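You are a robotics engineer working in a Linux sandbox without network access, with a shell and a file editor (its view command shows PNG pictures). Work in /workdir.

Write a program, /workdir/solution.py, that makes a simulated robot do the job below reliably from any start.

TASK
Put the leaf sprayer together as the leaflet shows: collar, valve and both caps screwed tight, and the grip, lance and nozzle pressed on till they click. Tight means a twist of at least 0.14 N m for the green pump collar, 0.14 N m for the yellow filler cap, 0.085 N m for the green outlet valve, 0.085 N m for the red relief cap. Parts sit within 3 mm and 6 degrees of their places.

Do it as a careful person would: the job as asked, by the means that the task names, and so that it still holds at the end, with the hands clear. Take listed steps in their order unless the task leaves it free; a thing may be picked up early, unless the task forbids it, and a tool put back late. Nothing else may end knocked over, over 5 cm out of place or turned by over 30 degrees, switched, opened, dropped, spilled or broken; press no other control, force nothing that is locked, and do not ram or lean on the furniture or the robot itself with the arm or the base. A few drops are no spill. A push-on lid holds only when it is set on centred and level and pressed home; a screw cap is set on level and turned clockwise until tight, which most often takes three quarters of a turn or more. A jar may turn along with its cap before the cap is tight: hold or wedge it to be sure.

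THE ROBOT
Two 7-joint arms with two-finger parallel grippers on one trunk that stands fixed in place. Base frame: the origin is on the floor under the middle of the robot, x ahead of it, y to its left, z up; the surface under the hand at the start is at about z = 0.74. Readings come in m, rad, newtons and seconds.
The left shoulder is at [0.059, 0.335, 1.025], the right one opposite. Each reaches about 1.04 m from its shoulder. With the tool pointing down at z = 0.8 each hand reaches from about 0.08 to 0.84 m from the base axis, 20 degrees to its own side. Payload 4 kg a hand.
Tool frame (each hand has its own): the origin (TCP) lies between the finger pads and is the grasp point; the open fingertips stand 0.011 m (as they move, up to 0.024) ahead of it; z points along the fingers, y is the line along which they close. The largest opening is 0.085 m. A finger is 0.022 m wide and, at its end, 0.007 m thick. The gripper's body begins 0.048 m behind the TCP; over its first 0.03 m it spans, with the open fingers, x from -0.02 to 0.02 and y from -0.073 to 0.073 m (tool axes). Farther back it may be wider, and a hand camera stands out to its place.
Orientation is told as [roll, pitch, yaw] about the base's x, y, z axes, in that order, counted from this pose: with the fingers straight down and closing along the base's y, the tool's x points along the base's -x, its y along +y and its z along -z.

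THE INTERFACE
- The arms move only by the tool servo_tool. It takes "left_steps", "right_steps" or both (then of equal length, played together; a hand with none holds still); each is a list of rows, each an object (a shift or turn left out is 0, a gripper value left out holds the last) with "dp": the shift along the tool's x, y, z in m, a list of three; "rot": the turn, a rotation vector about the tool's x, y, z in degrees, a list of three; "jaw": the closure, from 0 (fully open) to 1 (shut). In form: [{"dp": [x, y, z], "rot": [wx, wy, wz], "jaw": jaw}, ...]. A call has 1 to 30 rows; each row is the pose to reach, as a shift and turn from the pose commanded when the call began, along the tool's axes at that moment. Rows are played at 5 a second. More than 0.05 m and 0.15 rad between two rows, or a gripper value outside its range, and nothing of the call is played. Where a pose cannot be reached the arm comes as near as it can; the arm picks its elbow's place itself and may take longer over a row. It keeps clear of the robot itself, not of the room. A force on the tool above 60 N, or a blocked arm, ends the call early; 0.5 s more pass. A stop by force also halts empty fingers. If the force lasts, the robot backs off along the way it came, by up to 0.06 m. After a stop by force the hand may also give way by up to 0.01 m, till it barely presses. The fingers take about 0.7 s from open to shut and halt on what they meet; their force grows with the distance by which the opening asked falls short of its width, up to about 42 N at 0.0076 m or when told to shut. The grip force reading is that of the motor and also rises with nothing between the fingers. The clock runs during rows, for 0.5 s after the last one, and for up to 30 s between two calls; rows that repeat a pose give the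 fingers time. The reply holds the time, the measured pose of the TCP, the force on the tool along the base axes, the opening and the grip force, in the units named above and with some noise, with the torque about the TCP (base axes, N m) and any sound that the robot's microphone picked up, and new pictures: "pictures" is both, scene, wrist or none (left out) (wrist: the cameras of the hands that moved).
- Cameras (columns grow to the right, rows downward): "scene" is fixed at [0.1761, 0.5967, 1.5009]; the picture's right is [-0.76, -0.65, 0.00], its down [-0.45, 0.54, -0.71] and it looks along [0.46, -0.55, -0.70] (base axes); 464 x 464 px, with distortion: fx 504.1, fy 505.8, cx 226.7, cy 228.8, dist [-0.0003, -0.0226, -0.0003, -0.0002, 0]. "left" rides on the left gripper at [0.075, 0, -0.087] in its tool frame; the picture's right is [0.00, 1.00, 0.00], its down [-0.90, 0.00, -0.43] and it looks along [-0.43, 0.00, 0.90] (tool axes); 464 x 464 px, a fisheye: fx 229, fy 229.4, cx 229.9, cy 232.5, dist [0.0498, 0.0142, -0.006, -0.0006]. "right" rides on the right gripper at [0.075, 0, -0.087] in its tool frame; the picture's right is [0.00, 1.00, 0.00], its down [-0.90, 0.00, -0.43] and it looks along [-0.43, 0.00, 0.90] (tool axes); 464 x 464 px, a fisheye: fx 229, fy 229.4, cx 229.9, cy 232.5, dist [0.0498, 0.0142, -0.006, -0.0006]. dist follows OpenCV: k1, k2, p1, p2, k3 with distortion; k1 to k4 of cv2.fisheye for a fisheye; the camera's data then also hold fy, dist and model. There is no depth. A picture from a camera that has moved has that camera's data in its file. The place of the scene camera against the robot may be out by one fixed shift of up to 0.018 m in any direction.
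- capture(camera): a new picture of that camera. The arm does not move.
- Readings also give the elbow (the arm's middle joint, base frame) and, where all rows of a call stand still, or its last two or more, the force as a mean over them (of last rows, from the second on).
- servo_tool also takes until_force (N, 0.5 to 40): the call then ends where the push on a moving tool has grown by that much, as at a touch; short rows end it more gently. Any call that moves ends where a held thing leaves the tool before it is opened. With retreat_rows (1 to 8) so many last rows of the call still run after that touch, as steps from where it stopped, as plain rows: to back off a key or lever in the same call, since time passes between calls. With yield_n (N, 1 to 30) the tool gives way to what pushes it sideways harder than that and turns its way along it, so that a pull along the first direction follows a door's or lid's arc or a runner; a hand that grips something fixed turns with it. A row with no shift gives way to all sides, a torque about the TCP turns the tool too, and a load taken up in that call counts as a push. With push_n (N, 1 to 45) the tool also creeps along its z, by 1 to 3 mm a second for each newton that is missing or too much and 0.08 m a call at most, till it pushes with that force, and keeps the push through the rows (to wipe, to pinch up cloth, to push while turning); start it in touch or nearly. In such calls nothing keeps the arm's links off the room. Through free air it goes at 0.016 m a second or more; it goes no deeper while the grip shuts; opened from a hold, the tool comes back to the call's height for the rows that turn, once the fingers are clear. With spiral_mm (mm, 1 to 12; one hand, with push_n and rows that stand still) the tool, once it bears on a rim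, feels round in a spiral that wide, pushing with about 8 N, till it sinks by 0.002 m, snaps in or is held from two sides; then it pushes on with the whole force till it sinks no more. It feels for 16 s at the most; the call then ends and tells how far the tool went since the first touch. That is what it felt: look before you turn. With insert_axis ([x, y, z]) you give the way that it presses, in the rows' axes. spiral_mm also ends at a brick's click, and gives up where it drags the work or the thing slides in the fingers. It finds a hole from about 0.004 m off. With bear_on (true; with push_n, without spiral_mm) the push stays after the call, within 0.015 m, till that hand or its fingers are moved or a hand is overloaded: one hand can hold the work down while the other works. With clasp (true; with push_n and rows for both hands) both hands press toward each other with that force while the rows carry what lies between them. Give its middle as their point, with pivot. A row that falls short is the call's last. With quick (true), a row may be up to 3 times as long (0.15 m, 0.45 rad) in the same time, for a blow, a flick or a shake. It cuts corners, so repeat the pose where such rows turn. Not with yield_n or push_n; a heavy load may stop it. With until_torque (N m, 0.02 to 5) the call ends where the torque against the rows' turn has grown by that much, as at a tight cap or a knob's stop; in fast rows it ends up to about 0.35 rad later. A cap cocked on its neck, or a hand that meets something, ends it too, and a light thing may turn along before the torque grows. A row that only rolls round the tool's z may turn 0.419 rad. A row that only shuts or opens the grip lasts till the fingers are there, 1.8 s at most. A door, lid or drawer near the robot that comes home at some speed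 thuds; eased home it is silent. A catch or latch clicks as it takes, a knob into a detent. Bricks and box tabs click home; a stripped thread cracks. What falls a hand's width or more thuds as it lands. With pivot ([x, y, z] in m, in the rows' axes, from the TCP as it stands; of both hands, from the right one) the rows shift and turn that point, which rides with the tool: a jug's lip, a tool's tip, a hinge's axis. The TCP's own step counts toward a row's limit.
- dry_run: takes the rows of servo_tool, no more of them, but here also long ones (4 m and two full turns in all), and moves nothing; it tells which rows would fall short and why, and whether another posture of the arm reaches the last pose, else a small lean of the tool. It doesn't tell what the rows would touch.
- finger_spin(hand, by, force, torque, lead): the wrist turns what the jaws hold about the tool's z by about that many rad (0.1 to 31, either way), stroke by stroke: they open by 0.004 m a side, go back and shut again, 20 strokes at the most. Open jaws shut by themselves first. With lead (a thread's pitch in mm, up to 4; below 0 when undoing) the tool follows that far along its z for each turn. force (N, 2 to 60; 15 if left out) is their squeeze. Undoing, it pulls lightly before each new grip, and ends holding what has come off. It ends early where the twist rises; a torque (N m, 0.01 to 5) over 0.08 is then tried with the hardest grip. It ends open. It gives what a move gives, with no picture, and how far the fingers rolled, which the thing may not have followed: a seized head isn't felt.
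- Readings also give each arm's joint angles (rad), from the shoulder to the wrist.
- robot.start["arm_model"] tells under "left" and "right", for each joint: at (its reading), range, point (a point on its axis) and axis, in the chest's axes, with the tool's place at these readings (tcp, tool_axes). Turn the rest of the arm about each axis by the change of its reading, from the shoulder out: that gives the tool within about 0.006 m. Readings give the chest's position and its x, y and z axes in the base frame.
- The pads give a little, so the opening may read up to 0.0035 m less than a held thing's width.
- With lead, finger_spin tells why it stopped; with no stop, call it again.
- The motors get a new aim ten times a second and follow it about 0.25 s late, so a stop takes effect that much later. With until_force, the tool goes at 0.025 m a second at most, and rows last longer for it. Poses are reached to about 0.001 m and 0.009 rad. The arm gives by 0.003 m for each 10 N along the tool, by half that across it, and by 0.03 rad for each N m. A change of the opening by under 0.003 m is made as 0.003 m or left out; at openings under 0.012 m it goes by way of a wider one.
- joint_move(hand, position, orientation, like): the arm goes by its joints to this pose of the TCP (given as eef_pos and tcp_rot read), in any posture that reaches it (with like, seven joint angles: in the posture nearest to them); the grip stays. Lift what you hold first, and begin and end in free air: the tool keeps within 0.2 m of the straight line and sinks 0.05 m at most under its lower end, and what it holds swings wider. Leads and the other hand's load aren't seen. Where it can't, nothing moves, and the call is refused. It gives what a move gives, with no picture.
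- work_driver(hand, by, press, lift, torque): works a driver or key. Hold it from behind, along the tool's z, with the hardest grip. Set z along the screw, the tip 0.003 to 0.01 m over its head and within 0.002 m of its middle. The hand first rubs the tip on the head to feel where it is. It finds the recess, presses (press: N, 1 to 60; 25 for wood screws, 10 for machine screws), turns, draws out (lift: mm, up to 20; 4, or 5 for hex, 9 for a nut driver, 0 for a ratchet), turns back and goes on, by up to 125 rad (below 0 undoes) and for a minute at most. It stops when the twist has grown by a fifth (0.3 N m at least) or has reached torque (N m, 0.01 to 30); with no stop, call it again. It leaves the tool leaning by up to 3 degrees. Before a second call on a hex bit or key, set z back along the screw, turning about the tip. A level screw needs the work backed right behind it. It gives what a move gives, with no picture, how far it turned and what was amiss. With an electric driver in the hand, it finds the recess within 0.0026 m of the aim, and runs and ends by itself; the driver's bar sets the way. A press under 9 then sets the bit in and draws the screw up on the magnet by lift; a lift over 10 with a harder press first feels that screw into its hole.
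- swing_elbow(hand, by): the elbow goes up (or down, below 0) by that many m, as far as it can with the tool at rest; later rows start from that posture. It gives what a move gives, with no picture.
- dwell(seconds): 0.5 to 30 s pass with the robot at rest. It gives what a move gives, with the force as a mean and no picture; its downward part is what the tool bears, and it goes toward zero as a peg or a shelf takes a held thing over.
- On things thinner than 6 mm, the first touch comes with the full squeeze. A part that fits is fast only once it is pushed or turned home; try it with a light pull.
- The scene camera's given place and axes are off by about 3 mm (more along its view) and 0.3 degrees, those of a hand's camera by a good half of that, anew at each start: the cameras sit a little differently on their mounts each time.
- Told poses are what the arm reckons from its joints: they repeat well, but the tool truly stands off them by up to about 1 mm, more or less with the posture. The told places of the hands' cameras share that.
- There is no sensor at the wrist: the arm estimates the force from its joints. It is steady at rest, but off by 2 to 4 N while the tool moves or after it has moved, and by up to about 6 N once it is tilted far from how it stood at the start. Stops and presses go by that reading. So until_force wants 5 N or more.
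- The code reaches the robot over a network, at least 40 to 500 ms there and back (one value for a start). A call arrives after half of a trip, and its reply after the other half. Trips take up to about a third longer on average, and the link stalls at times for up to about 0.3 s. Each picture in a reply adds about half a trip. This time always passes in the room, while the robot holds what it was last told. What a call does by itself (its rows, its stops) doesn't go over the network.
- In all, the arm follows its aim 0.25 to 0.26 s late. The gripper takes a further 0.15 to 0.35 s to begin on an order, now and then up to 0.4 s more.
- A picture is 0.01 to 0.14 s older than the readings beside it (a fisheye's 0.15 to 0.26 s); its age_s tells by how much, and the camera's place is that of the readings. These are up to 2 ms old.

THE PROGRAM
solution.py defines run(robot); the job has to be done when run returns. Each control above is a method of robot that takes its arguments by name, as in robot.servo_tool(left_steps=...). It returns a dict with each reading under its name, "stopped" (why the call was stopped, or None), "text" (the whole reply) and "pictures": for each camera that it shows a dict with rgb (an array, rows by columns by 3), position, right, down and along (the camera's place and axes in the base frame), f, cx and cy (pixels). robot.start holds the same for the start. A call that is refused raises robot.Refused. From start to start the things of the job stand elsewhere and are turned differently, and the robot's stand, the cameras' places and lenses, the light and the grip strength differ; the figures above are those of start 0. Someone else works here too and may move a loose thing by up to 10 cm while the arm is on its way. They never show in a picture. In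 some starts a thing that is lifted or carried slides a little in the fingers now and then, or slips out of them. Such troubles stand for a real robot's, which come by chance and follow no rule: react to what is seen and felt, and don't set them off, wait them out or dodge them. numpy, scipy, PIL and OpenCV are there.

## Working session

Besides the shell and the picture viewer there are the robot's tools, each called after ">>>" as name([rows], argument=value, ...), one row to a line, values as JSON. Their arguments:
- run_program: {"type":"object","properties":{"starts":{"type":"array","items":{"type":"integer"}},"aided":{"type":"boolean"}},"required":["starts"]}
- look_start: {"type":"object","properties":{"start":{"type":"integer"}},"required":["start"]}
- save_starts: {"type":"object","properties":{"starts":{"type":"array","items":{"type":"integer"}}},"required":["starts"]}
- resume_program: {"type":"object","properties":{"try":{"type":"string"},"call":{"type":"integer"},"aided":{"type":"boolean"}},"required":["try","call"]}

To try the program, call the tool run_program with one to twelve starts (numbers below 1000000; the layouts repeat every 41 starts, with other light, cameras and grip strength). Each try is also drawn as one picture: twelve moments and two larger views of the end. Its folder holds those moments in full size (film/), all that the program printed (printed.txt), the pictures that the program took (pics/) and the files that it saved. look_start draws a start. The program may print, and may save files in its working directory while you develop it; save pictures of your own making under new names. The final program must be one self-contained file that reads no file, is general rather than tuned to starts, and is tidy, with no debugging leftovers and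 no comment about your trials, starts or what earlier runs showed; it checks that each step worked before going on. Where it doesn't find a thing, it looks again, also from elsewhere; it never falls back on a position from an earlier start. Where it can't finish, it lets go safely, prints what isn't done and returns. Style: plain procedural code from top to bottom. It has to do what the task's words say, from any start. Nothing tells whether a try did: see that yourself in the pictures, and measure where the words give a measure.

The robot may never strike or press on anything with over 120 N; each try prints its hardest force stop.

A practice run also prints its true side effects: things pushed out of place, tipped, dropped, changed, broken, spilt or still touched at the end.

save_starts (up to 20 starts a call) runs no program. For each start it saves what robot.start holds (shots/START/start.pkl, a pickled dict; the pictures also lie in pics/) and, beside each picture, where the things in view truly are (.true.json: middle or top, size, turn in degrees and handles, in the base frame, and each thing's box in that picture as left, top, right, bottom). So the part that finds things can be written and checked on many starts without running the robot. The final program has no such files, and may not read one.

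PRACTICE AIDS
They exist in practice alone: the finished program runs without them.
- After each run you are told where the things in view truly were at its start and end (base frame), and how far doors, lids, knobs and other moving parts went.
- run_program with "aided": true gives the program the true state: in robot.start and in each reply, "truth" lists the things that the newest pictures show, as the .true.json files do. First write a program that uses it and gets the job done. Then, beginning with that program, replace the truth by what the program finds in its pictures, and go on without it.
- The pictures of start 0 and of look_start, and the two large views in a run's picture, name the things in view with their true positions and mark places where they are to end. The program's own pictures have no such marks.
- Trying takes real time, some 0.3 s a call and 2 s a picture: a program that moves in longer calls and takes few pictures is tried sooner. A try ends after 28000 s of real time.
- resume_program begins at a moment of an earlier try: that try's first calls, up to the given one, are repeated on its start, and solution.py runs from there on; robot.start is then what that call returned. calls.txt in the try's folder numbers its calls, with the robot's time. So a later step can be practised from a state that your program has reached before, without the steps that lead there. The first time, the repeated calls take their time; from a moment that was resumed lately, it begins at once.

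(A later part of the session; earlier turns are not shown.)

```bash
cd /workdir && cat src/i_steps.py dev/log.py dev/show.sh
```

```text
# ---------------------------------------------------------------- handling the parts

def holds(hand, name):
    """Whether the fingers stand as far apart as the part is wide."""
    return -4.2 < opening(hand) - grip_width(name) < 1.8


def let_go(hand, extra=8):
    """Opens the fingers a little and backs away."""
    state.held.pop(hand, None)
    set_jaws(hand, opening(hand) + extra)
    glide(hand, backed(state.aim[hand], 45), step=20)


def take(name, plan):
    """Measures a loose part from nearby, grips it and lifts it."""
    hand, before = plan.hand, state.loose[name]
    travel(hand, backed(before @ plan.grasp, 45), plan.width)
    if not look_closely(name, photograph(hand)):
        search_round(name, middle(name, before))
        raise Trouble("the %s was not where it had been" % name)
    tool = state.loose[name] @ plan.grasp
    far, bent = gap(before @ plan.grasp, tool)
    if far > 8 or bent > 10 or crowding(name, tool, plan.width, obstacles(name), NOTHING) is None:
        raise Trouble("the %s lies otherwise than it seemed" % name)
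    if feel(hand, backed(tool, 36), tool) > 2.5:
        glide(hand, backed(tool, 45))
        raise Trouble("the fingers met something on their way to the %s" % name)
    set_jaws(hand, 0)
    if not holds(hand, name):
        let_go(hand, max(plan.width - opening(hand), 8))
        raise Trouble("the fingers missed the %s" % name)
    state.held[hand] = name, inverse(plan.grasp)
    del state.loose[name]
    glide(hand, shifted(state.aim[hand], 35 * Z), step=15)


def check_hold(hand):
    """Looks how the part sits in the fingers. Gives the picture."""
    picture, name = photograph(hand), state.held[hand][0]
    if not holds(hand, name):
        raise Trouble("the %s has slipped" % name)
    look_in_hand(hand, picture)
    return picture


def tool_for(hand, T):
    """The tool's pose that brings the held part to T; a round part may keep its turn about its axis."""
    name, H = state.held[hand]
    return spun_like(name, T, state.aim[hand] @ H) @ inverse(H)


def bring(hand, targets):
    """Carries the held part to above the best of the targets. Gives the part's pose at that, and a picture."""
    name = state.held[hand][0]
    for attempt in range(3):
        place = plan_place(hand, targets)
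        if place is None:
            raise Trouble("the %s cannot be set down in this grasp" % name)
        before = state.held[hand][1]
        travel(hand, shifted(place.tool, place.target.rise * Z))
        picture = check_hold(hand)
        far, bent = gap(inverse(before), inverse(state.held[hand][1]))
        if far < 2.5 and bent < 4:
            break
    return place.target.pose @ turn(Z, place.spin), picture


def set_down(hand, targets):
    """Puts the held part down at one of the targets."""
    name = state.held[hand][0]
    target = bring(hand, targets)[0]
    feel(hand, tool_for(hand, shifted(target, -Z)), step=2.5)
    state.loose[name] = measured(hand) @ state.held[hand][1]
    let_go(hand)
    state.album = []
    if not look_closely(name, photograph(hand)):
        search_round(name, middle(name, state.loose[name]))


def way_in(name, offset):
    """The poses through which a part goes onto its neck, in the tank's frame. The collar first meets the leaning rod."""
    part = PARTS[name]
    low = part["rest"] + (part["drop"] if name == "ball" else -1.5)
    if name != "collar":
        return [shifted(on_neck(name, z), offset) for z in (part["mouth"] + 3, max(part["mouth"] - 5, low), low)]
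    rod = carry(state.mounted["plunger"], height("plunger") * Z)
    aside = offset + (rod - on_neck(name, 0)[:3, 3]) * [1, 1, 0]
    return [shifted(on_neck(name, z), share * aside)
            for z, share in ((part["mouth"] + 3, 1), (rod[2] - 24, 1), (rod[2] - 32, 1), (rod[2] - 33, 0), (low, 0))]


def lower(hand, way):
    """Lowers the held part along the way till it meets something: slowly where it enters. Gives the height it got to."""
    poses, before = [], state.aim[hand]
    for k, T in enumerate(way):
        tool = tool_for(hand, state.tank @ T)
        poses, before = poses + line(before, tool, 2 if 0 < k and gap(before, tool)[0] < 16 else 4.5), tool
    play(hand, poses, until_force=7)
    return (inverse(state.tank) @ measured(hand) @ state.held[hand][1])[2, 3]


def insert(hand, name):
    """Sets the held part on its neck. Where it catches on the rim, it is lifted and tried a little to one side."""
    part = PARTS[name]
    picture = bring(hand, neck_targets(name))[1]
    for offset in (0 * X, 0 * X, 1.5 * X, -1.5 * X, 1.5 * Y, -1.5 * Y):
        if not track_tank([picture]):
            relocate_tank([hand])
            picture = bring(hand, neck_targets(name))[1]
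        if lower(hand, way_in(name, offset)) < part["rest"] + part["drop"] + 2:
            return
        above = (inverse(state.tank) @ measured(hand) @ state.held[hand][1])[2, 3]
        glide(hand, shifted(state.aim[hand], max(part["mouth"] + 8 - above, 5) * Z))
        picture = check_hold(hand)
    raise Trouble("the %s does not go in" % name)


def press(hand, newtons):
    """Pushes straight down from where the tool stands, harder and harder till a click is heard, and eases off again."""
    state.clicked, start = False, measured(hand)
    for push in newtons:
        way = line(state.aim[hand], pushing(hand, measured(hand), push), 3)
        play(hand, way + way[-1:] * 2)
        if state.clicked:
            break
    here = shifted(start, (measured(hand)[2, 3] - start[2, 3]) * Z)
    play(hand, line(state.aim[hand], here, 6) + [here])
    return state.clicked


def wind(hand, tool, axis, degrees, newtons):
    """Bears down on the gripped cap and turns it clockwise. Gives the tool's new pose and whether the twist stopped it."""
    goal = pushing(hand, tool, newtons)
    if gap(goal, state.aim[hand])[0] > 2:
        play(hand, line(state.aim[hand], goal, 5) + [goal])

    def after(by):
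        return shifted(swung(tool, axis, -by), -by / 360 * THREAD_LEAD * Z)

    way = np.linspace(0, degrees, int(np.ceil(degrees / (8 if degrees > 40 else 5))) + 1)[1:]
    stopped = not play(hand, [pushing(hand, after(by), newtons) for by in way], until_torque=0.33)
    if stopped:
        degrees = np.clip(wrapped(heading(tool[:3, 1]) - heading(measured(hand)[:3, 1]) - degrees / 2) + degrees / 2, 1, degrees)
        state.aim[hand] = after(degrees)
    return after(degrees), degrees, stopped


def tank_follows(hand, axis, degrees):
    """By how many degrees the tank has turned along with a cap."""
    before = state.tank
    if not track_tank([photograph(hand)], [swung(before, axis, -by) for by in np.arange(5, degrees + 3, 5)]):
        raise Trouble("the tank is not where it was")
    return wrapped(heading(before[:3, 0]) - heading(state.tank[:3, 0]))


def stroke(name, plan, tool, turned):
    """Grips the cap and turns it as far as the hand goes. Gives how far it is turned now, and whether it is tight.

    The hand bears down meanwhile, so that friction holds the tank against more than the twist that is asked for.
    The cap is tight where the tank, so held, begins to turn along.
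    """
    hand, axis, left, tight, wary = plan.hand, (tool @ inverse(plan.grasp))[:3, 3], plan.span, False, 0
    set_jaws(hand, 0)
    if not holds(hand, name):
        let_go(hand)
        raise Trouble("the fingers missed the %s" % name)
    while left > 5 and not tight:
        free = FREE_TURN - turned
        degrees = min(left, 10 if wary else np.clip(free, 20, 160))
        tool, degrees, stopped = wind(hand, tool, axis, degrees, 12 if wary else 18)
        followed = tank_follows(hand, axis, degrees) if free < degrees + 1 or stopped or wary else 0
        left, turned, tight = left - degrees, turned + degrees - followed, followed > 2.5 and not stopped
        wary = 2 if stopped else max(wary - 1, 0)
        state.mounted[name][2, 3] = max(PARTS[name]["rest"] - turned / 360 * THREAD_LEAD, PARTS[name]["home"])
    play(hand, line(state.aim[hand], tool, 6) + [tool])
    set_jaws(hand, grip_width(name) + 9)
    settle(hand)
    return turned, tight


def screw(name):
    """Turns a cap clockwise, stroke by stroke, till it is tight."""
    plan, turned = plan_stroke(name), (PARTS[name]["rest"] - state.mounted[name][2, 3]) / THREAD_LEAD * 360
    if plan is None:
        raise Trouble("no hand can turn the %s" % name)
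    hand = plan.hand

    def first_pose():
        return state.tank @ on_neck(name, state.mounted[name][2, 3]) @ turn(Z, plan.yaw) @ plan.grasp

    travel(hand, backed(first_pose(), 40), grip_width(name) + 9)
    for count in range(1500 // plan.span + 1):
        if not track_tank([photograph(hand)]):
            raise Trouble("the tank is not where it was")
        tool = first_pose()
        if feel(hand, *[backed(tool, 32)][count:], tool) > 2.5:
            raise Trouble("the fingers met something on their way to the %s" % name)
        turned, tight = stroke(name, plan, tool, turned)
        end = state.aim[hand]
        if tight:
            glide(hand, backed(end, 40))
            return
        axis, back = (end @ inverse(plan.grasp))[:3, 3], (heading(tool[:3, 1]) - heading(end[:3, 1])) % 360
        way = [swung(end, axis, by) for by in np.linspace(0, back, int(back / 8.2) + 2)[1:]]
        play(hand, way + way[-1:])
        settle(hand)
    raise Trouble("the %s does not get tight" % name)


def check_seat(hand, name):
    """Looks whether a part that was let go sits on its neck. If not, it counts as loose again."""
    pictures, expected = [photograph(hand)], state.mounted[name]
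    track_tank(pictures)
    if name == "ball" or name == "plunger" and look_at_rod(pictures):
        return
    for attempt in range(2):
        T = look_at_seat(name, pictures)
        if T is not None and gap(T, expected)[0] < 3 and angle(T[:3, 2], Z) < 6:
            return
        pictures += view(middle(name, state.tank @ expected), 60, [hand], pictures)
    del state.mounted[name]
    search_round(name, middle(name, state.tank @ expected))
    raise Trouble("the %s does not sit right" % name)


def fetch(name):
    """Takes a part in a grasp that suits its place, setting it down on the way where that is needed. Gives the hand."""
    for attempt in range(3):
        if name not in state.loose:
            search_round(name, state.lost.get(name, carry(state.board, -150 * X)))
        for targets in (neck_targets(name), stopovers(name, False), stopovers(name, True)):
            plan = plan_move(name, targets)
            if plan:
                break
        else:
            raise Trouble("no hand can take the %s" % name)
        take(name, plan)
        if targets[0].rise != HOVER:
            return plan.hand
        set_down(plan.hand, targets)
    raise Trouble("no grasp suits the %s" % name)


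def mount(name):
    """One step of the leaflet."""
    part = PARTS[name]
    if name not in state.mounted:
        hand = fetch(name)
        insert(hand, name)
        pressed = "home" in part and "twist" not in part
        if pressed and not press(hand, (16, 26, 36)):
            raise Trouble("the %s does not click" % name)
        let_go(hand)
        state.mounted[name] = on_neck(name, part["home" if pressed else "rest"])
        if name == "collar":
            state.mounted["plunger"] = on_neck("plunger", PARTS["plunger"]["rest"])
        check_seat(hand, name)
    if "twist" in part:
        screw(name)


def recover():
    """After a step has gone wrong: sets down what is still held, notes where a part was lost, and frees the hand."""
    for hand, (name, H) in list(state.held.items()):
        state.lost[name] = middle(name, measured(hand) @ H)
        for lying in (False, True):
            if holds(hand, name) and hand in state.held and plan_place(hand, stopovers(name, lying)):
                set_down(hand, stopovers(name, lying))
        if hand in state.held:
            let_go(hand)


def relocate_tank(hands=HANDS):
    """Looks at the tank from above where it was, and searches for it if it is not there."""
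    pictures = view(carry(state.tank, 115 * Z), 110, hands)
    if not (pictures and track_tank(pictures)):
        find_tank(hands)


def begin(robot):
    state.robot, state.reading, state.clicked, state.at_work = robot, robot.start, False, None
    state.aim, state.mount = {hand: measured(hand) for hand in HANDS}, {hand: np.eye(4) for hand in HANDS}
    state.held, state.loose, state.lost, state.mounted, state.white = {}, {}, {}, {}, {}
    state.tank, state.board, state.album, state.done = None, None, [], []


def assemble():
    for name in PARTS:
        for attempt in range(6 * (name not in state.done)):
            try:
                mount(name)
                state.done.append(name)
                break
            except Trouble as trouble:
                print("Trying again:", trouble)
                recover()
        if name not in state.done:
            return


def run(robot):
    begin(robot)
    try:
        survey()
        assemble()
    except Trouble as trouble:
        print("Giving up:", trouble)
    for hand in HANDS:
        park(hand)
    missing = [name for name in PARTS if name not in state.done]
    print("Not done: " + ", ".join(missing) if missing else "The sprayer is put together.")


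# ---- development logging
import pickle, time, traceback, copy, os
np.set_printoptions(suppress=True, precision=1, linewidth=200)
TRUE={'seal':'pump seal','barrel':'pump barrel','ball':'valve ball','plunger':'pump plunger','collar':'green pump collar','grip':'black pump grip','poppet':'relief poppet','strainer':'filler strainer','red cap':'red relief cap','yellow cap':'yellow filler cap','dip tube':'dip tube','valve':'green outlet valve','lance':'brass lance','filter':'nozzle filter','nozzle':'orange nozzle'}
D=SimpleNamespace(f=None,n=0,pic=0,truth={},depth=0,step='')
def L(*a):
    if D.f is None: D.f=open('log.txt','a')
    D.f.write('%6.1f '%state.reading['time']+' '*D.depth+' '.join(str(x) for x in a)+'\n'); D.f.flush()
def snapshot(): return {k:v for k,v in vars(state).items() if k not in('robot','album','reading')}|{'reading':{k:v for k,v in state.reading.items() if k not in('pictures',)}}
class Spy:
    def __init__(s,r): s.r=r; s.Refused=r.Refused; s.start=r.start
    def __getattr__(s,c):
        def call(**k):
            r=getattr(s.r,c)(**k); D.n+=1
            if r.get('truth'): D.truth={t['name']:t for t in r['truth']}
            if c=='capture': return r
            h=k.get('hand') or ('left' if 'left_steps' in k else 'right' if 'right_steps' in k else state.at_work or 'left')
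            old,state.reading=state.reading,r; T=measured(h)
            p=carry(inverse(state.tank),T[:3,3]) if state.tank is not None else T[:3,3]
            L('#%d'%D.n,c[:5],h[0],len(k.get(h+'_steps',[])),{a:b for a,b in k.items() if a.startswith(('until','push','spir'))} or '','p',p,'sl %.0f yaw %.1f'%(slant(T),heading(T[:3,1])),'F',force(h),'Tz %.2f'%r[h+'_ft_torque'][2],'w %.1f'%opening(h),'q',joints(h)[[1,2,5,6]],
              'HEARD %s'%r['heard'] if r.get('heard') else '','STOP '+r['stopped'][:150] if r['stopped'] else '')
            if r['stopped']: open('stops.txt','a').write('#%d %s\n'%(D.n,r['text']))
            return r
        return call
def tdiff(name,T):
    t=D.truth.get(TRUE[name])
    if not t or T is None: return ''
    return 'err %s tilt %.0f/%d'%(carry(T,[7*(name=='nozzle'),0,height(name)/2])-np.array(t['centre'])*1000,angle(T[:3,2],Z),t['tilt'])+(' yaw %.0f/%d'%(heading(T[:3,0]),t['yaw']) if name=='nozzle' else '')
def ttank():
    t=D.truth.get('sprayer tank')
    return t and pose([t['centre'][0]*1000,t['centre'][1]*1000,BOARD_TOP])@turn(Z,t['yaw']+90)@pose((0,25.5,0))
def tseat(name):
    t=D.truth.get(TRUE[name]); K=ttank()
    return '' if not t or K is None else 'TRUE seat %s tilt %d yaw %d'%(carry(inverse(K),np.array(t['centre'])*1000)-[*PARTS[name]['neck'],height(name)/2],t['tilt'],t['yaw'])
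def rel(name):
    t,k=D.truth.get(TRUE[name]),D.truth.get('sprayer tank')
    return t and k and (wrapped(t['yaw']-k['yaw']),k['yaw'],round(t['centre'][2]*1000-BOARD_TOP-height(name)/2,1))
def wrap(fn,after=None,enter=False):
    f=globals()[fn]
    def g(*a,**k):
        if enter: L('>',fn,*[x for x in a if isinstance(x,(str,int,float))]); D.depth+=1
        t=time.process_time()
        try: r=f(*a,**k)
        except Trouble as e: L('TROUBLE in',fn,e); raise
        finally: D.depth-=enter
        if after: L(fn,after(r,*a),'cpu %.1f'%(time.process_time()-t))
        return r
    globals()[fn]=g
_dev=developed
def developed(hand,shot):
    p=_dev(hand,shot); D.pic+=1; p.id=D.pic; os.makedirs('snap',exist_ok=True)
    pickle.dump(dict(snapshot(),picture=dict(vars(p),rgb=np.uint8(p.rgb)),truth=D.truth,step=D.step),open('snap/%03d.pkl'%D.pic,'wb')); L('picture',D.pic); return p
_sup=support
def support(*a): D.sup=_sup(*a); return D.sup
def _tank(r,*a):
    K=ttank(); return '%s sup %.2f at %s %.1f'%(r,D.sup,state.tank[:3,3],heading(state.tank[:3,0]))+('' if K is None else ' err %s %.1f'%(state.tank[:3,3]-K[:3,3],wrapped(heading(state.tank[:3,0])-heading(K[:3,0]))))
wrap('track_tank',_tank)
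wrap('look_closely',lambda r,n,p:'%s sup %.2f %s'%(r,D.sup,tdiff(n,state.loose[n])))
_lih=look_in_hand
def look_in_hand(h,p):
    n,H=state.held[h]; r=_lih(h,p); H2=state.held[h][1]; c=(tip(grip_width(n))-6)*Z; M=H2@inverse(H)
    L('look_in_hand','sup %.2f'%support({n:np.eye(4)},measured(h)@H2,[p],NOTHING),'moved',carry(M,c)-c,Rotation.from_matrix(M[:3,:3]).as_rotvec(degrees=True),tdiff(n,measured(h)@H2),'| before',tdiff(n,measured(h)@H)); return r
wrap('look_at_rod',lambda r,p:'%s sup %.2f top %s %s'%(r,D.sup,carry(state.mounted['plunger'],109*Z),tdiff('plunger',state.tank@state.mounted['plunger'])))
wrap('look_at_seat',lambda r,n,p:'%s sup %.2f %s'%(r if r is None else (r[:3,3],round(angle(r[:3,2],Z),1),round(heading(r[:3,0]),1)),D.sup,tseat(n)))
wrap('search_parts',lambda r,ns,p:'missing %s'%[n for n in ns if n not in state.loose])
wrap('plan_move',lambda r,n,t:r and '%s slant %.0f lean %.0f w %d'%(r.hand,slant(state.loose[n]@r.grasp),slant(r.grasp),r.width))
wrap('plan_stroke',lambda r,n:r and '%s lean %.0f yaw %d span %d'%(r.hand,slant(r.grasp),r.yaw,r.span))
wrap('tank_follows',lambda r,*a:'%.1f rel %s'%(r,rel(D.step)))
wrap('lower',lambda r,h,w:'z %.1f'%r)
wrap('calibrate',lambda r,h:'%s %s white %s'%(state.mount[h][:3,3],Rotation.from_matrix(state.mount[h][:3,:3]).as_rotvec(degrees=True)*10,state.white[h]))
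for fn in 'survey take insert set_down screw stroke check_seat search_round recover park find_tank relocate_tank'.split(): wrap(fn,enter=True)
wrap('press',lambda r,*a:r,True)
wrap('travel')
_mount=mount
def mount(name):
    D.step=name; os.makedirs('snap',exist_ok=True); k=0
    while os.path.exists('snap/step_%s_%d.pkl'%(name,k)): k+=1
    pickle.dump(dict(snapshot(),call=D.n),open('snap/step_%s_%d.pkl'%(name,k),'wb')); L('=== MOUNT',name,'call',D.n); _mount(name)
_run=run
def run(robot):
    t=time.time()
    try: _run(Spy(robot))
    except Exception: L(traceback.format_exc()); print(traceback.format_exc()[-600:])
    L('END real %.0f cpu %.0f'%(time.time()-t,time.process_time()))
#!/bin/bash
# show.sh run from to [grep-out]
grep -vE '^ *[0-9.]+ +(picture|> )' runs/$1/log.txt | sed -n "/$2/,/$3/p" | sed "s/stopped in row/row/; s/ ([a-z]* hand): the force on the tool changed.*/ FORCE/; s/ ([a-z]* hand): the torque grew.*/ TORQUE/; s/np.float64//g; s/ cpu 0\.[0-9]//; s/ q \[[^]]*\]//; s/ servo//; s/{'until_\([a-z]\)[a-z]*': \([0-9.]\{1,4\}\)[0-9]*}/u\1\2/; s/  */ /g; s/\[ /[/g" | cut -c1-210
```

```bash
cd /workdir && for s in 9 22 4 15; do echo == $s; grep -h STRIP runs/018_start$s/log.txt | awk '{printf "%s|%s|%s|t%s|f%s|%s%s%s %s  ", $4,$6,$8,$10,$12,$13,$14,$15,$16; if (NR%3==0) print ""}'; echo; done; grep -h HEARD runs/018_start*/log.txt | grep -o 'HEARD.*' | sort | uniq -c
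```

```text
== 9
14|14.4|0.16|t160|f-0.2|(105.0,-90.0,105.4)   14|13.7|0.02|t320|f0.3|(-55.0,-90.0,103.4)   14|13.2|0.14|t480|f-0.1|(144.0,-90.0,102.4)   
14|13.2|-0.04|t630|f-0.1|(-6.0,-90.0,101.4)   3|4.0|0.08|t638|f0.4|(-14.0,-90.0,101.4)   3|3.6|0.14|t646|f0.0|(-23.0,-90.0,101.4)   
3|3.8|0.04|t654|f0.0|(-31.0,-90.0,101.4)   3|3.3|-0.02|t662|f-0.3|(-39.0,-90.0,100.4)   3|4.9|-0.15|t670|f0.1|(-47.0,-90.0,100.4)   
3|4.2|0.09|t678|f0.1|(-55.0,-90.0,100.4)   3|4.9|0.11|t686|f-0.0|(-63.0,-90.0,100.4)   3|5.5|0.00|t694|f0.1|(-71.0,-90.0,100.4)   
3|6.2|0.08|t702|f0.1|(-79.0,-90.0,100.4)   3|6.1|0.17|t710|f-0.0|(-86.0,-90.0,100.4)   3|5.4|0.37|t718|f-0.1|(-94.0,-90.0,100.4)   
3|3.6|0.26|t723|f2.6|(-96.0,-93.0,100.4)   3|5.3|0.25|t728|f3.0|(-96.0,-96.0,100.4)   6|8.1|0.17|t732|f4.5|(-96.0,-100.0,100.4)   
9|9.3|0.22|t740|f0.0|(-96.0,-100.0,100.4)   9|8.4|0.22|t741|f6.3|(-96.0,-107.0,100.4)   12|9.8|0.33|t749|f0.0|(-96.0,-107.0,100.4)   
12|10.6|-0.01|t757|f0.0|(-96.0,-107.0,100.4)   12|9.3|0.33|t758|f6.9|(-96.0,-114.0,100.4)   16|13.2|0.40|t760|f6.4|(-96.0,-120.0,100.4)   
22|14.7|0.13|t768|f0.1|(-96.0,-120.0,100.4)   22|12.8|0.29|t776|f-0.0|(-96.0,-120.0,100.4)   22|11.7|0.10|t784|f0.0|(-96.0,-120.0,100.4)   
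22|11.0|0.38|t791|f0.5|(-96.0,-121.0,100.4)   22|10.1|0.32|t791|f8.1|(-96.0,-129.0,100.4)   32|16.7|0.18|t799|f0.1|(-96.0,-129.0,100.4)   
32|12.3|0.17|t807|f0.0|(-96.0,-129.0,100.4)   32|12.0|0.18|t814|f0.9|(-96.0,-130.0,100.4)   32|11.5|0.38|t822|f0.4|(-96.0,-130.0,100.4)   
32|11.8|0.31|t824|f6.3|(-96.0,-136.0,100.4)   
== 22
3|2.5|0.19|t701|f7.3|(-57.0,-108.0,100.4)   6|6.6|0.43|t702|f6.3|(-58.0,-114.0,100.4)   9|9.6|0.50|t703|f7.0|(-58.0,-121.0,100.4)   
12|11.8|0.50|t707|f4.8|(-57.0,-126.0,100.4)   16|11.4|0.27|t715|f-0.0|(-57.0,-126.0,100.4)   16|10.0|0.23|t722|f0.2|(-57.0,-126.0,100.4)   
16|9.3|0.31|t730|f0.5|(-57.0,-127.0,100.4)   16|9.7|0.46|t735|f2.7|(-57.0,-129.0,100.4)   16|8.6|0.28|t737|f6.3|(-57.0,-136.0,100.4)   
22|11.8|0.31|t745|f0.0|(-57.0,-136.0,100.4)   22|10.0|0.28|t752|f0.3|(-57.0,-136.0,100.4)   22|10.6|0.42|t760|f0.6|(-57.0,-136.0,100.4)   
22|10.6|0.58|t761|f7.0|(-57.0,-143.0,100.4)   32|15.0|0.34|t768|f0.3|(-57.0,-143.0,100.4)   32|13.2|0.46|t777|f-0.3|(-57.0,-143.0,100.4)   
32|11.5|0.41|t785|f0.0|(-57.0,-143.0,100.4)   32|11.3|0.38|t793|f-0.7|(-57.0,-143.0,100.4)   32|12.3|0.54|t794|f7.3|(-58.0,-150.0,100.4)   

== 4
14|11.7|-0.19|t160|f0.0|(42.0,-90.0,104.9)   14|12.7|0.00|t310|f0.1|(-107.0,-90.0,103.9)   14|11.5|-0.13|t470|f-0.0|(89.0,-90.0,102.9)   
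14|13.2|-0.13|t620|f0.2|(-61.0,-90.0,100.9)   14|15.3|-0.11|t630|f-0.0|(-77.0,-90.0,100.9)   3|4.5|-0.14|t638|f0.1|(-85.0,-90.0,100.9)   
3|3.0|-0.12|t646|f-0.0|(-93.0,-90.0,100.9)   3|5.3|-0.08|t654|f-0.0|(-101.0,-90.0,100.9)   3|4.0|-0.09|t662|f0.0|(-109.0,-90.0,100.9)   
3|4.3|-0.08|t670|f0.0|(-117.0,-90.0,100.9)   3|5.1|-0.08|t678|f-0.0|(-125.0,-90.0,100.9)   3|3.1|-0.23|t686|f0.1|(-133.0,-90.0,100.9)   
3|4.2|-0.22|t694|f0.0|(-141.0,-90.0,100.9)   3|4.7|0.04|t702|f-0.1|(-149.0,-90.0,100.9)   3|3.9|0.04|t710|f-0.0|(-157.0,-90.0,100.9)   
3|3.3|0.05|t718|f0.0|(-164.0,-90.0,99.9)   3|4.1|0.04|t720|f6.0|(-166.0,-96.0,99.9)   6|8.0|0.13|t721|f6.9|(-166.0,-103.0,99.9)   
9|8.9|0.15|t729|f0.2|(-166.0,-103.0,99.9)   9|9.3|0.21|t737|f-0.1|(-166.0,-103.0,99.9)   9|8.1|0.08|t745|f-0.1|(-166.0,-103.0,99.9)   
9|7.3|-0.18|t753|f0.1|(-166.0,-103.0,99.9)   9|8.3|-0.05|t761|f0.1|(-166.0,-103.0,99.9)   9|6.1|0.15|t763|f5.9|(-166.0,-109.0,99.9)   
12|10.4|0.11|t764|f6.9|(-166.0,-116.0,99.9)   16|13.1|0.29|t766|f6.0|(-166.0,-122.0,99.9)   22|18.2|0.25|t774|f-0.0|(-166.0,-122.0,99.9)   
22|17.4|0.08|t782|f0.1|(-166.0,-122.0,99.9)   22|17.6|-0.01|t790|f0.2|(-166.0,-122.0,99.9)   22|17.5|0.06|t798|f-0.0|(-166.0,-122.0,99.9)   
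22|18.6|0.05|t806|f0.0|(-166.0,-122.0,99.9)   22|18.8|0.25|t814|f0.0|(-166.0,-122.0,99.9)   22|20.1|0.02|t821|f0.2|(-166.0,-122.0,99.9)   
22|20.8|0.18|t829|f-0.0|(-166.0,-122.0,99.9)   22|19.1|-0.07|t837|f-0.1|(-165.0,-123.0,99.9)   22|20.5|-0.06|t845|f0.1|(-165.0,-123.0,99.9)   
22|19.0|0.13|t853|f0.0|(-165.0,-123.0,99.9)   22|20.0|0.26|t856|f5.1|(-165.0,-128.0,99.9)   32|28.9|0.10|t864|f0.1|(-165.0,-128.0,99.9)   
32|27.3|0.19|t872|f0.1|(-165.0,-128.0,99.9)   32|28.8|0.07|t880|f0.0|(-165.0,-128.0,99.9)   32|28.2|0.08|t888|f0.0|(-165.0,-128.0,99.9)   
32|23.6|0.07|t896|f-0.1|(-165.0,-128.0,99.9)   32|23.0|0.18|t904|f0.0|(-165.0,-128.0,99.9)   32|23.5|0.21|t912|f0.1|(-165.0,-128.0,99.9)   
32|21.9|0.03|t920|f0.1|(-165.0,-128.0,99.9)   32|23.3|-0.03|t928|f0.1|(-166.0,-128.0,99.9)   32|23.5|-0.12|t936|f0.0|(-166.0,-128.0,99.9)   
32|23.8|0.19|t944|f0.0|(-166.0,-128.0,99.9)   32|25.2|0.21|t952|f0.1|(-166.0,-128.0,99.9)   32|23.7|0.23|t959|f0.1|(-166.0,-128.0,99.9)   
32|23.9|0.06|t967|f0.1|(-166.0,-128.0,99.9)   32|23.5|0.00|t975|f-0.0|(-166.0,-128.0,99.9)   32|24.9|-0.14|t983|f-0.0|(-166.0,-128.0,99.9)   
32|23.2|0.48|t991|f0.1|(-166.0,-128.0,99.9)   32|25.2|0.14|t999|f0.0|(-166.0,-128.0,99.9)   32|25.2|0.09|t1007|f-0.1|(-165.0,-129.0,99.9)   
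32|24.8|0.21|t1015|f0.0|(-165.0,-129.0,99.9)   32|25.6|-0.09|t1023|f0.1|(-165.0,-129.0,99.9)   32|26.2|0.10|t1031|f0.0|(-165.0,-129.0,99.9)   
32|25.1|0.24|t1039|f-0.0|(-165.0,-129.0,99.9)   32|25.5|0.11|t1047|f0.0|(-165.0,-129.0,99.9)   32|26.0|0.09|t1055|f0.2|(-165.0,-129.0,99.9)   
32|25.9|0.01|t1063|f-0.0|(-165.0,-129.0,99.9)   32|25.8|0.03|t1071|f-0.0|(-165.0,-129.0,99.9)   32|26.9|0.33|t1079|f0.1|(-165.0,-129.0,99.9)   
32|28.0|0.20|t1087|f0.1|(-165.0,-129.0,99.9)   32|28.3|0.21|t1095|f0.1|(-165.0,-129.0,99.9)   32|27.8|0.23|t1103|f0.0|(-165.0,-129.0,99.9)   
32|26.3|-0.02|t1111|f0.0|(-165.0,-129.0,99.9)   32|26.2|-0.15|t1119|f0.0|(-165.0,-129.0,99.9)   32|28.5|0.37|t1127|f0.0|(-166.0,-129.0,99.9)   
32|27.2|0.09|t1135|f0.1|(-166.0,-129.0,99.9)   32|26.7|-0.06|t1142|f0.0|(-166.0,-129.0,99.9)   32|26.7|-0.09|t1150|f0.0|(-166.0,-129.0,99.9)   
32|26.6|0.05|t1158|f0.0|(-166.0,-129.0,99.9)   32|28.3|0.22|t1166|f-0.0|(-166.0,-129.0,99.9)   32|29.0|0.14|t1174|f0.1|(-166.0,-129.0,99.9)   
32|27.4|0.04|t1182|f-0.0|(-166.0,-129.0,99.9)   32|26.4|0.21|t1190|f0.0|(-166.0,-129.0,99.9)   
== 15
14|14.2|0.20|t160|f-0.1|(12.0,-90.0,105.9)   14|14.6|-0.03|t320|f0.2|(-148.0,-90.0,104.9)   14|13.8|0.12|t480|f-0.1|(52.0,-90.0,102.9)   
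14|14.3|0.21|t630|f0.3|(-98.0,-90.0,101.9)   14|15.0|0.19|t638|f0.1|(-106.0,-90.0,101.9)   3|4.5|0.02|t646|f0.0|(-114.0,-90.0,101.9)   
3|3.8|0.07|t654|f0.1|(-122.0,-90.0,101.9)   3|4.3|0.13|t662|f0.0|(-130.0,-90.0,101.9)   3|4.9|0.01|t670|f-0.1|(-138.0,-90.0,101.9)   
3|4.2|0.07|t678|f0.1|(-145.0,-91.0,101.9)   3|5.0|0.03|t686|f-0.0|(-153.0,-91.0,101.9)   3|5.0|0.04|t694|f-0.0|(-161.0,-91.0,101.9)   
3|4.3|-0.02|t701|f0.1|(-169.0,-91.0,101.9)   3|4.7|0.18|t706|f3.3|(-174.0,-94.0,101.9)   6|6.6|0.22|t711|f3.2|(-179.0,-97.0,101.9)   
9|10.2|0.45|t719|f0.1|(173.0,-97.0,100.9)   9|10.2|0.27|t721|f6.3|(172.0,-104.0,100.9)   12|12.0|0.37|t721|f7.6|(171.0,-111.0,100.9)   
16|16.7|0.39|t721|f7.8|(172.0,-119.0,100.9)   22|22.1|0.77|t721|f7.7|(172.0,-127.0,100.9)   32|23.3|0.66|t728|f1.1|(172.0,-128.0,100.9)   
32|22.9|0.57|t729|f7.1|(172.0,-135.0,100.9)   
     11 HEARD snap 
```

```bash
cd /workdir && for s in 22 0 5 7; do echo == $s; dev/show.sh 018_start$s 'plan_stroke' 'MOUNT lance\|STRIP' | grep -E 'ut0|follows|plan_stroke|TROUBLE' | sed 's/ p \[[^]]*\]//' | cut -c1-120 | head -40; done
```

```text
== 22
 137.1 plan_stroke right lean 0 yaw 550 span 320
 162.2 #65 r 19 ut0.33 sl 0 yaw -52.0 F [2.3 1.6 12.2] Tz -0.01 w 29.7 
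 163.1 #66 r 1 ut0.33 sl 0 yaw -59.7 F [2.5 0.9 14.3] Tz 0.07 w 29.7 
 167.6 #67 r 19 ut0.33 sl 0 yaw 148.0 F [1.2 0.5 14.2] Tz -0.02 w 29.0 
 168.5 #68 r 1 ut0.33 sl 0 yaw 140.1 F [2.1 -0.3 13.2] Tz 0.16 w 29.0 
 194.1 #78 r 19 ut0.33 sl 0 yaw -52.0 F [3.8 1.3 13. ] Tz 0.03 w 30.0 
 195.1 #79 r 1 ut0.33 sl 0 yaw -59.8 F [1.1 1.1 14.4] Tz 0.06 w 30.0 
 199.6 #80 r 19 ut0.33 sl 0 yaw 148.2 F [1.5 -0.2 16.3] Tz 0.11 w 30.0 
 200.5 #81 r 1 ut0.33 sl 0 yaw 140.0 F [2.5 -1.2 14.7] Tz 0.15 w 30.0 
 200.5 tank_follows -0.6 rel (17.0, -90.0, 101.4) cpu 1.1
 222.2 #92 r 4 ut0.33 sl 0 yaw 80.3 F [0.7 0.5 13.9] Tz 0.13 w 29.7 
 222.2 tank_follows 0.4 rel (-2.0, -90.0, 100.4)
 224.2 #94 r 4 ut0.33 sl 0 yaw 60.3 F [0.3 0.7 14.3] Tz -0.01 w 29.7 
 224.2 tank_follows -0.0 rel (-21.0, -90.0, 100.4)
 226.2 #96 r 4 ut0.33 sl 0 yaw 40.3 F [1.5 0.9 12.9] Tz 0.08 w 29.0 
 226.2 tank_follows 0.1 rel (-38.0, -90.0, 100.4)
 228.5 #98 r 4 ut0.33 sl 0 yaw 20.6 F [1.3 0.7 12.2] Tz 0.13 w 29.0 
 228.5 tank_follows 0.1 rel (-57.0, -90.0, 100.4)
 230.3 #100 r 4 ut0.33 sl 0 yaw 13.5 F [-0.5 -0.4 -0.5] Tz 0.16 w 29.0 STOP row 3 TORQUE
 230.3 tank_follows 0.6 rel (-57.0, -91.0, 100.4)
 233.1 #103 r 2 ut0.33 sl 0 yaw 4.5 F [-0.3 -0.8 9.6] Tz 0.44 w 29.0 
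 233.1 tank_follows 8.9 rel (-57.0, -100.0, 100.4)
 237.4 plan_stroke right lean 0 yaw 560 span 320
 248.3 tank_follows 7.3 rel (-57.0, -108.0, 100.4)
== 0
 144.1 plan_stroke right lean 8 yaw 460 span 160
 166.6 #62 r 19 ut0.33 sl 8 yaw -142.5 F [-1. -0.5 14.6] Tz 0.19 w 21.6 
 167.8 #63 r 1 ut0.33 sl 8 yaw -150.6 F [-0.5 -2.3 15.1] Tz 0.32 w 21.6 
 189.4 #72 r 19 ut0.33 sl 8 yaw -142.3 F [-3. -1.5 15. ] Tz 0.15 w 20.4 
 190.5 #73 r 1 ut0.33 sl 8 yaw -150.7 F [-2.1 -0.7 16.5] Tz 0.07 w 20.4 
 207.4 #82 r 19 ut0.33 sl 8 yaw -24.3 F [-1.3 -0.7 -0.6] Tz 0.02 w 22.0 STOP row 5 TORQUE
 207.4 tank_follows -0.1 rel (-162.0, -90.0, 103.9)
 211.0 #85 r 2 ut0.33 sl 8 yaw -34.2 F [-1.2 0.4 8.6] Tz 0.05 w 22.0 
 211.0 tank_follows -0.2 rel (-172.0, -90.0, 102.9)
 213.0 #87 r 2 ut0.33 sl 8 yaw -44.4 F [-0.6 1.5 9.1] Tz 0.08 w 22.0 
 213.0 tank_follows 0.1 rel (178.0, -90.0, 102.9)
 218.7 #90 r 14 ut0.33 sl 8 yaw -150.4 F [-1.5 2.6 15.3] Tz 0.23 w 22.0 
 234.7 #99 r 6 ut0.33 sl 8 yaw -35.3 F [0.2 -0.1 14.2] Tz 0.21 w 20.4 
 234.7 tank_follows -0.2 rel (32.0, -90.0, 101.9)
 237.4 #101 r 4 ut0.33 sl 8 yaw -55.2 F [-2.5 0.9 16.2] Tz 0.13 w 20.4 
 237.4 tank_follows 0.0 rel (12.0, -90.0, 101.9)
 240.0 #103 r 4 ut0.33 sl 8 yaw -75.1 F [0. 0.6 16.6] Tz 0.19 w 20.4 
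 240.0 tank_follows 0.3 rel (-7.0, -90.0, 101.9)
 242.5 #105 r 4 ut0.33 sl 8 yaw -95.4 F [-1.9 0.7 16.1] Tz 0.12 w 20.4 
 242.5 tank_follows 0.1 rel (-28.0, -90.0, 101.9)
 244.9 #107 r 4 ut0.33 sl 8 yaw -115.3 F [-2.5 0. 14.9] Tz 0.32 w 20.4 
 244.9 tank_follows 0.1 rel (-48.0, -90.0, 100.9)
 247.3 #109 r 4 ut0.33 sl 8 yaw -135.4 F [0.2 -1.7 16.4] Tz 0.08 w 20.4 
 247.3 tank_follows 0.2 rel (-68.0, -90.0, 100.9)
 250.2 #111 r 4 ut0.33 sl 8 yaw -150.3 F [0.5 0.4 15.6] Tz 0.19 w 20.4 
 250.2 tank_follows -0.2 rel (-83.0, -90.0, 100.9)
 266.7 #121 r 4 ut0.33 sl 8 yaw -10.3 F [-1.1 -0.9 14.7] Tz 0.06 w 22.0 
 266.7 tank_follows 0.1 rel (-103.0, -90.0, 100.9)
 269.3 #123 r 4 ut0.33 sl 8 yaw -30.3 F [0.3 -0.2 15. ] Tz 0.01 w 22.0 
 269.3 tank_follows -0.2 rel (-123.0, -90.0, 100.9)
 271.6 #125 r 4 ut0.33 sl 8 yaw -50.1 F [-0.3 -0.9 16.9] Tz 0.14 w 22.0 
 271.6 tank_follows 0.0 rel (-143.0, -90.0, 100.9)
 274.1 #127 r 4 ut0.33 sl 8 yaw -69.8 F [-0.5 -0.4 17.1] Tz 0.27 w 22.0 
 274.1 tank_follows 0.2 rel (-162.0, -90.0, 99.9)
 276.6 #129 r 4 ut0.33 sl 8 yaw -90.5 F [-0.9 0.1 14.9] Tz 0.04 w 21.2 
 276.6 tank_follows 0.2 rel (-164.0, -90.0, 99.9)
 278.9 #131 r 4 ut0.33 sl 8 yaw -97.2 F [-1.9 -0.5 0.5] Tz 0.22 w 20.4 STOP row 3 TORQUE
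 278.9 tank_follows 0.9 rel (-162.0, -91.0, 100.9)
 282.3 #134 r 2 ut0.33 sl 8 yaw -101.1 F [-1.6 -1.1 0.1] Tz 0.11 w 20.4 STOP row 2 TORQUE
 282.3 tank_follows 3.7 rel (-162.0, -95.0, 100.9)
== 5
 129.2 plan_stroke right lean 8 yaw 440 span 120
 146.8 #63 r 15 ut0.33 sl 8 yaw -129.9 F [0.3 -1.9 16.5] Tz -0.02 w 22.1 
 162.0 #71 r 15 ut0.33 sl 8 yaw -129.5 F [0. -1.3 14.5] Tz 0.03 w 21.6 
 176.4 #79 r 15 ut0.33 sl 8 yaw -129.5 F [4.2 0.5 17.2] Tz -0.08 w 20.5 
 191.1 #87 r 15 ut0.33 sl 8 yaw -129.4 F [0.6 -2.7 16.4] Tz -0.04 w 22.1 
 206.3 #95 r 15 ut0.33 sl 8 yaw -128.7 F [2.3 -0.9 14.3] Tz -0.13 w 21.6 
 220.4 #103 r 15 ut0.33 sl 8 yaw -107.6 F [0.9 0. 0.8] Tz -0.05 w 20.5 STOP row 14 TORQUE
 220.4 tank_follows -0.5 rel (-131.0, -88.0, 100.9)
 223.6 #106 r 2 ut0.33 sl 8 yaw -117.1 F [-1.1 -1.8 11.2] Tz 0.04 w 20.5 
 223.6 tank_follows -0.2 rel (-140.0, -88.0, 100.9)
 225.0 #108 r 2 ut0.33 sl 8 yaw -126.8 F [0.9 -1.5 11.2] Tz 0.27 w 20.5 
 225.0 tank_follows 0.6 rel (-150.0, -88.0, 99.9)
 237.7 #117 r 5 ut0.33 sl 8 yaw -33.0 F [0.9 -1. 14.2] Tz 0.17 w 20.7 
 237.7 tank_follows -0.1 rel (-149.0, -89.0, 99.9)
 239.9 #119 r 4 ut0.33 sl 8 yaw -52.2 F [2. -0.5 13.7] Tz 0.31 w 20.7 
 239.9 tank_follows 13.8 rel (-149.0, -103.0, 99.9)
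== 7
 152.6 plan_stroke right lean 16 yaw 430 span 90
 164.1 #71 r 12 ut0.33 sl 16 yaw -109.3 F [1.8 -3.2 16.5] Tz 0.16 w 20.4 
 177.3 #79 r 12 ut0.33 sl 16 yaw -109.1 F [-0.3 -2.4 16.6] Tz 0.15 w 20.4 
 190.4 #87 r 12 ut0.33 sl 16 yaw -108.9 F [2. -3. 17.4] Tz 0.08 w 20.4 
 203.3 #95 r 7 ut0.33 sl 16 yaw -49.2 F [-0.1 -4.4 15.8] Tz 0.12 w 20.4 
 203.3 tank_follows -0.2 rel (17.0, -89.0, 103.9)
 205.3 #97 r 4 ut0.33 sl 16 yaw -69.4 F [-0.4 -1.3 15.3] Tz 0.03 w 20.4 
 205.3 tank_follows 0.0 rel (-3.0, -89.0, 103.9)
 207.3 #99 r 4 ut0.33 sl 16 yaw -89.5 F [-2.2 -1.9 16.8] Tz 0.01 w 20.4 
 207.3 tank_follows 0.1 rel (-23.0, -89.0, 103.9)
 209.2 #101 r 4 ut0.33 sl 16 yaw -108.5 F [0.1 -4.2 16. ] Tz 0.28 w 20.4 
 209.2 tank_follows 0.1 rel (-42.0, -89.0, 102.9)
 221.1 #110 r 4 ut0.33 sl 16 yaw -38.0 F [1.3 -0.7 14.8] Tz 0.06 w 20.4 
 221.1 tank_follows -0.2 rel (-62.0, -89.0, 102.9)
 223.0 #112 r 4 ut0.33 sl 16 yaw -58.1 F [2.2 -4.1 14.2] Tz 0.37 w 20.4 
 223.0 tank_follows 0.1 rel (-82.0, -89.0, 102.9)
 225.0 #114 r 4 ut0.33 sl 17 yaw -78.1 F [1.5 -1. 16.5] Tz 0.14 w 20.4 
 225.0 tank_follows -0.0 rel (-102.0, -89.0, 102.9)
 226.9 #116 r 4 ut0.33 sl 16 yaw -98.3 F [1. -2.5 18.3] Tz 0.09 w 20.4 
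 226.9 tank_follows 0.0 rel (-122.0, -89.0, 102.9)
 228.5 #118 r 2 ut0.33 sl 16 yaw -108.3 F [1.8 -3.7 18.3] Tz 0.28 w 20.4 
 228.5 tank_follows 0.2 rel (-132.0, -89.0, 102.9)
 240.3 #127 r 4 ut0.33 sl 16 yaw -37.7 F [-0.9 -4.2 17.9] Tz 0.11 w 20.4 
 240.3 tank_follows 0.0 rel (-153.0, -88.0, 101.9)
 242.2 #129 r 4 ut0.33 sl 16 yaw -57.9 F [-1.2 -5.8 17.7] Tz 0.21 w 20.4 
 242.2 tank_follows 0.0 rel (-173.0, -88.0, 101.9)
 244.1 #131 r 4 ut0.33 sl 16 yaw -78.0 F [-0.2 -4.6 17.4] Tz 0.10 w 20.4 
 244.1 tank_follows -0.0 rel (168.0, -88.0, 101.9)
 246.0 #133 r 4 ut0.33 sl 16 yaw -97.8 F [1.1 -3.3 15.9] Tz 0.19 w 20.4 
 246.0 tank_follows 0.2 rel (148.0, -88.0, 101.9)
 247.5 #135 r 2 ut0.33 sl 16 yaw -107.8 F [2.1 -3.1 15.1] Tz 0.15 w 20.4 
 247.5 tank_follows 0.0 rel (138.0, -88.0, 101.9)
 259.2 #144 r 4 ut0.33 sl 16 yaw -37.7 F [1.3 -3.1 16.8] Tz 0.15 w 20.4 
 259.2 tank_follows -0.3 rel (118.0, -88.0, 101.9)
 261.1 #146 r 4 ut0.33 sl 16 yaw -57.8 F [0.3 -2.7 16.1] Tz 0.16 w 20.4 
 261.1 tank_follows -0.0 rel (98.0, -88.0, 101.9)
 263.0 #148 r 4 ut0.33 sl 16 yaw -77.9 F [0. -4.3 14.9] Tz 0.11 w 20.4 
 263.0 tank_follows 0.1 rel (78.0, -88.0, 100.9)
 264.9 #150 r 4 ut0.33 sl 16 yaw -97.9 F [1.6 -3.8 17.2] Tz 0.19 w 20.4 
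 264.9 tank_follows 0.1 rel (58.0, -88.0, 100.9)
```

```bash
cd /workdir && dev/show.sh 018_start0 'MOUNT dip' 'plan_stroke' | cut -c1-170 | grep -v 'travel\|track_tank' | head -70
```

```text
 56.3 === MOUNT dip tube call 30
 56.3 plan_move right slant 8 lean 8 w 35
 91.1 #31 l 17 p [-178.3 660.3 250.3] sl 0 yaw -90.0 F [-1.5 0.5 -0.9] Tz -0.13 w 85.2 
 94.4 #32 r 10 p [88.3 -349.6 163.8] sl 8 yaw -103.7 F [-0.5 0. -1. ] Tz 0.09 w 35.2 
 94.4 look_closely True sup 0.58 err [-0.6 -0.5 -0.4] tilt 0/0
 98.2 #34 r 11 uf7 p [94.3 -351.6 119.5] sl 8 yaw -103.8 F [-1. 0.7 1.6] Tz 0.21 w 35.2 
 99.8 #35 r 1 p [94.3 -351.8 119.9] sl 8 yaw -103.8 F [-1.4 0.1 1.6] Tz 0.22 w 18.4 
 101.6 #36 r 4 p [94. -351.7 154.8] sl 8 yaw -103.8 F [-1.2 0.7 -0.4] Tz 0.08 w 18.4 
 105.5 #37 r 14 p [33.4 -0.7 246.4] sl 8 yaw -59.7 F [-1.6 0.8 0.9] Tz 0.05 w 18.4 
 105.5 look_in_hand sup 0.36 moved [-0.1 -0. -0. ] [0. 0.2 0. ] err [-0.3 -1.1 -1.1] tilt 0/0 | before err [-0.2 -1.1 -1.1] tilt 0/0
 112.8 #39 r 30 uf7 p [34.5 -1.5 148.4] sl 8 yaw -59.7 F [-1.8 -0.3 -0.2] Tz 0.02 w 18.4 STOP row 29 FORCE
 112.8 lower z 28.3
 112.8 TRUE seat [1. 0.5 29.4] tilt 0 yaw -45
 114.9 #41 r 1 p [34.5 -1.5 148.3] sl 8 yaw -59.7 F [-1.6 -0.1 -0.7] Tz 0.02 w 26.0 
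 116.5 #42 r 4 p [28.9 -5. 193.2] sl 8 yaw -59.7 F [-2.5 1.1 0.8] Tz 0.04 w 26.0 
 116.5 look_at_seat None sup 0.38 TRUE seat [0. 0.5 15.4] tilt 0 yaw -32
 116.5 === MOUNT valve call 43
 116.5 plan_move right slant 27 lean 68 w 30
 122.7 #44 r 20 p [-166.9 -382.8 59.7] sl 27 yaw -169.2 F [-2. 0.7 0. ] Tz -0.06 w 30.0 
 122.7 look_closely True sup 0.55 err [-3.4 -0.9 1.1] tilt 95/94
 126.6 #46 r 11 uf7 p [-170.4 -362.2 21.1] sl 27 yaw -168.7 F [-0.1 -0.1 1. ] Tz 0.08 w 30.0 
 128.1 #47 r 1 p [-170.3 -363.1 21.5] sl 27 yaw -168.8 F [-0.1 0.5 -0.3] Tz -0.13 w 20.8 
 129.8 #48 r 4 p [-170.1 -363.2 56.2] sl 27 yaw -168.8 F [-2.4 0.9 -1.9] Tz -0.22 w 20.8 
 135.8 #49 r 25 p [26.3 16.3 203.9] sl 68 yaw -146.9 F [-2.8 -2. 2.6] Tz 0.63 w 20.8 
 135.8 look_in_hand sup 0.55 moved [-0.1 0. -0. ] [0.1 0.2 0.3] err [-2.3 -0.7 0.8] tilt 0/2 | before err [-2.5 -0.7 0.8] tilt 0/2
 139.8 #51 r 13 uf7 p [26. 15.7 172.9] sl 68 yaw -146.9 F [-3. -0.7 3. ] Tz 0.75 w 20.4 STOP row 13 FORCE
 139.8 lower z 106.9
 139.8 TRUE seat [2. 0.5 105.9] tilt 0 yaw 105
 142.3 #53 r 1 p [26. 15.7 173.1] sl 68 yaw -147.0 F [-3.2 -1.6 2.2] Tz 0.81 w 28.4 
 144.1 #54 r 4 p [3.2 50. 190.1] sl 68 yaw -147.0 F [-1.9 -0.9 1.2] Tz 0.63 w 28.4 
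 144.1 look_at_seat (array([36.4, -0.3, 106.6]), (1.7), (-180.0)) sup 0.80 TRUE seat [2. 0.5 105.9] tilt 0 yaw 105
 144.1 plan_stroke right lean 8 yaw 460 span 160
```

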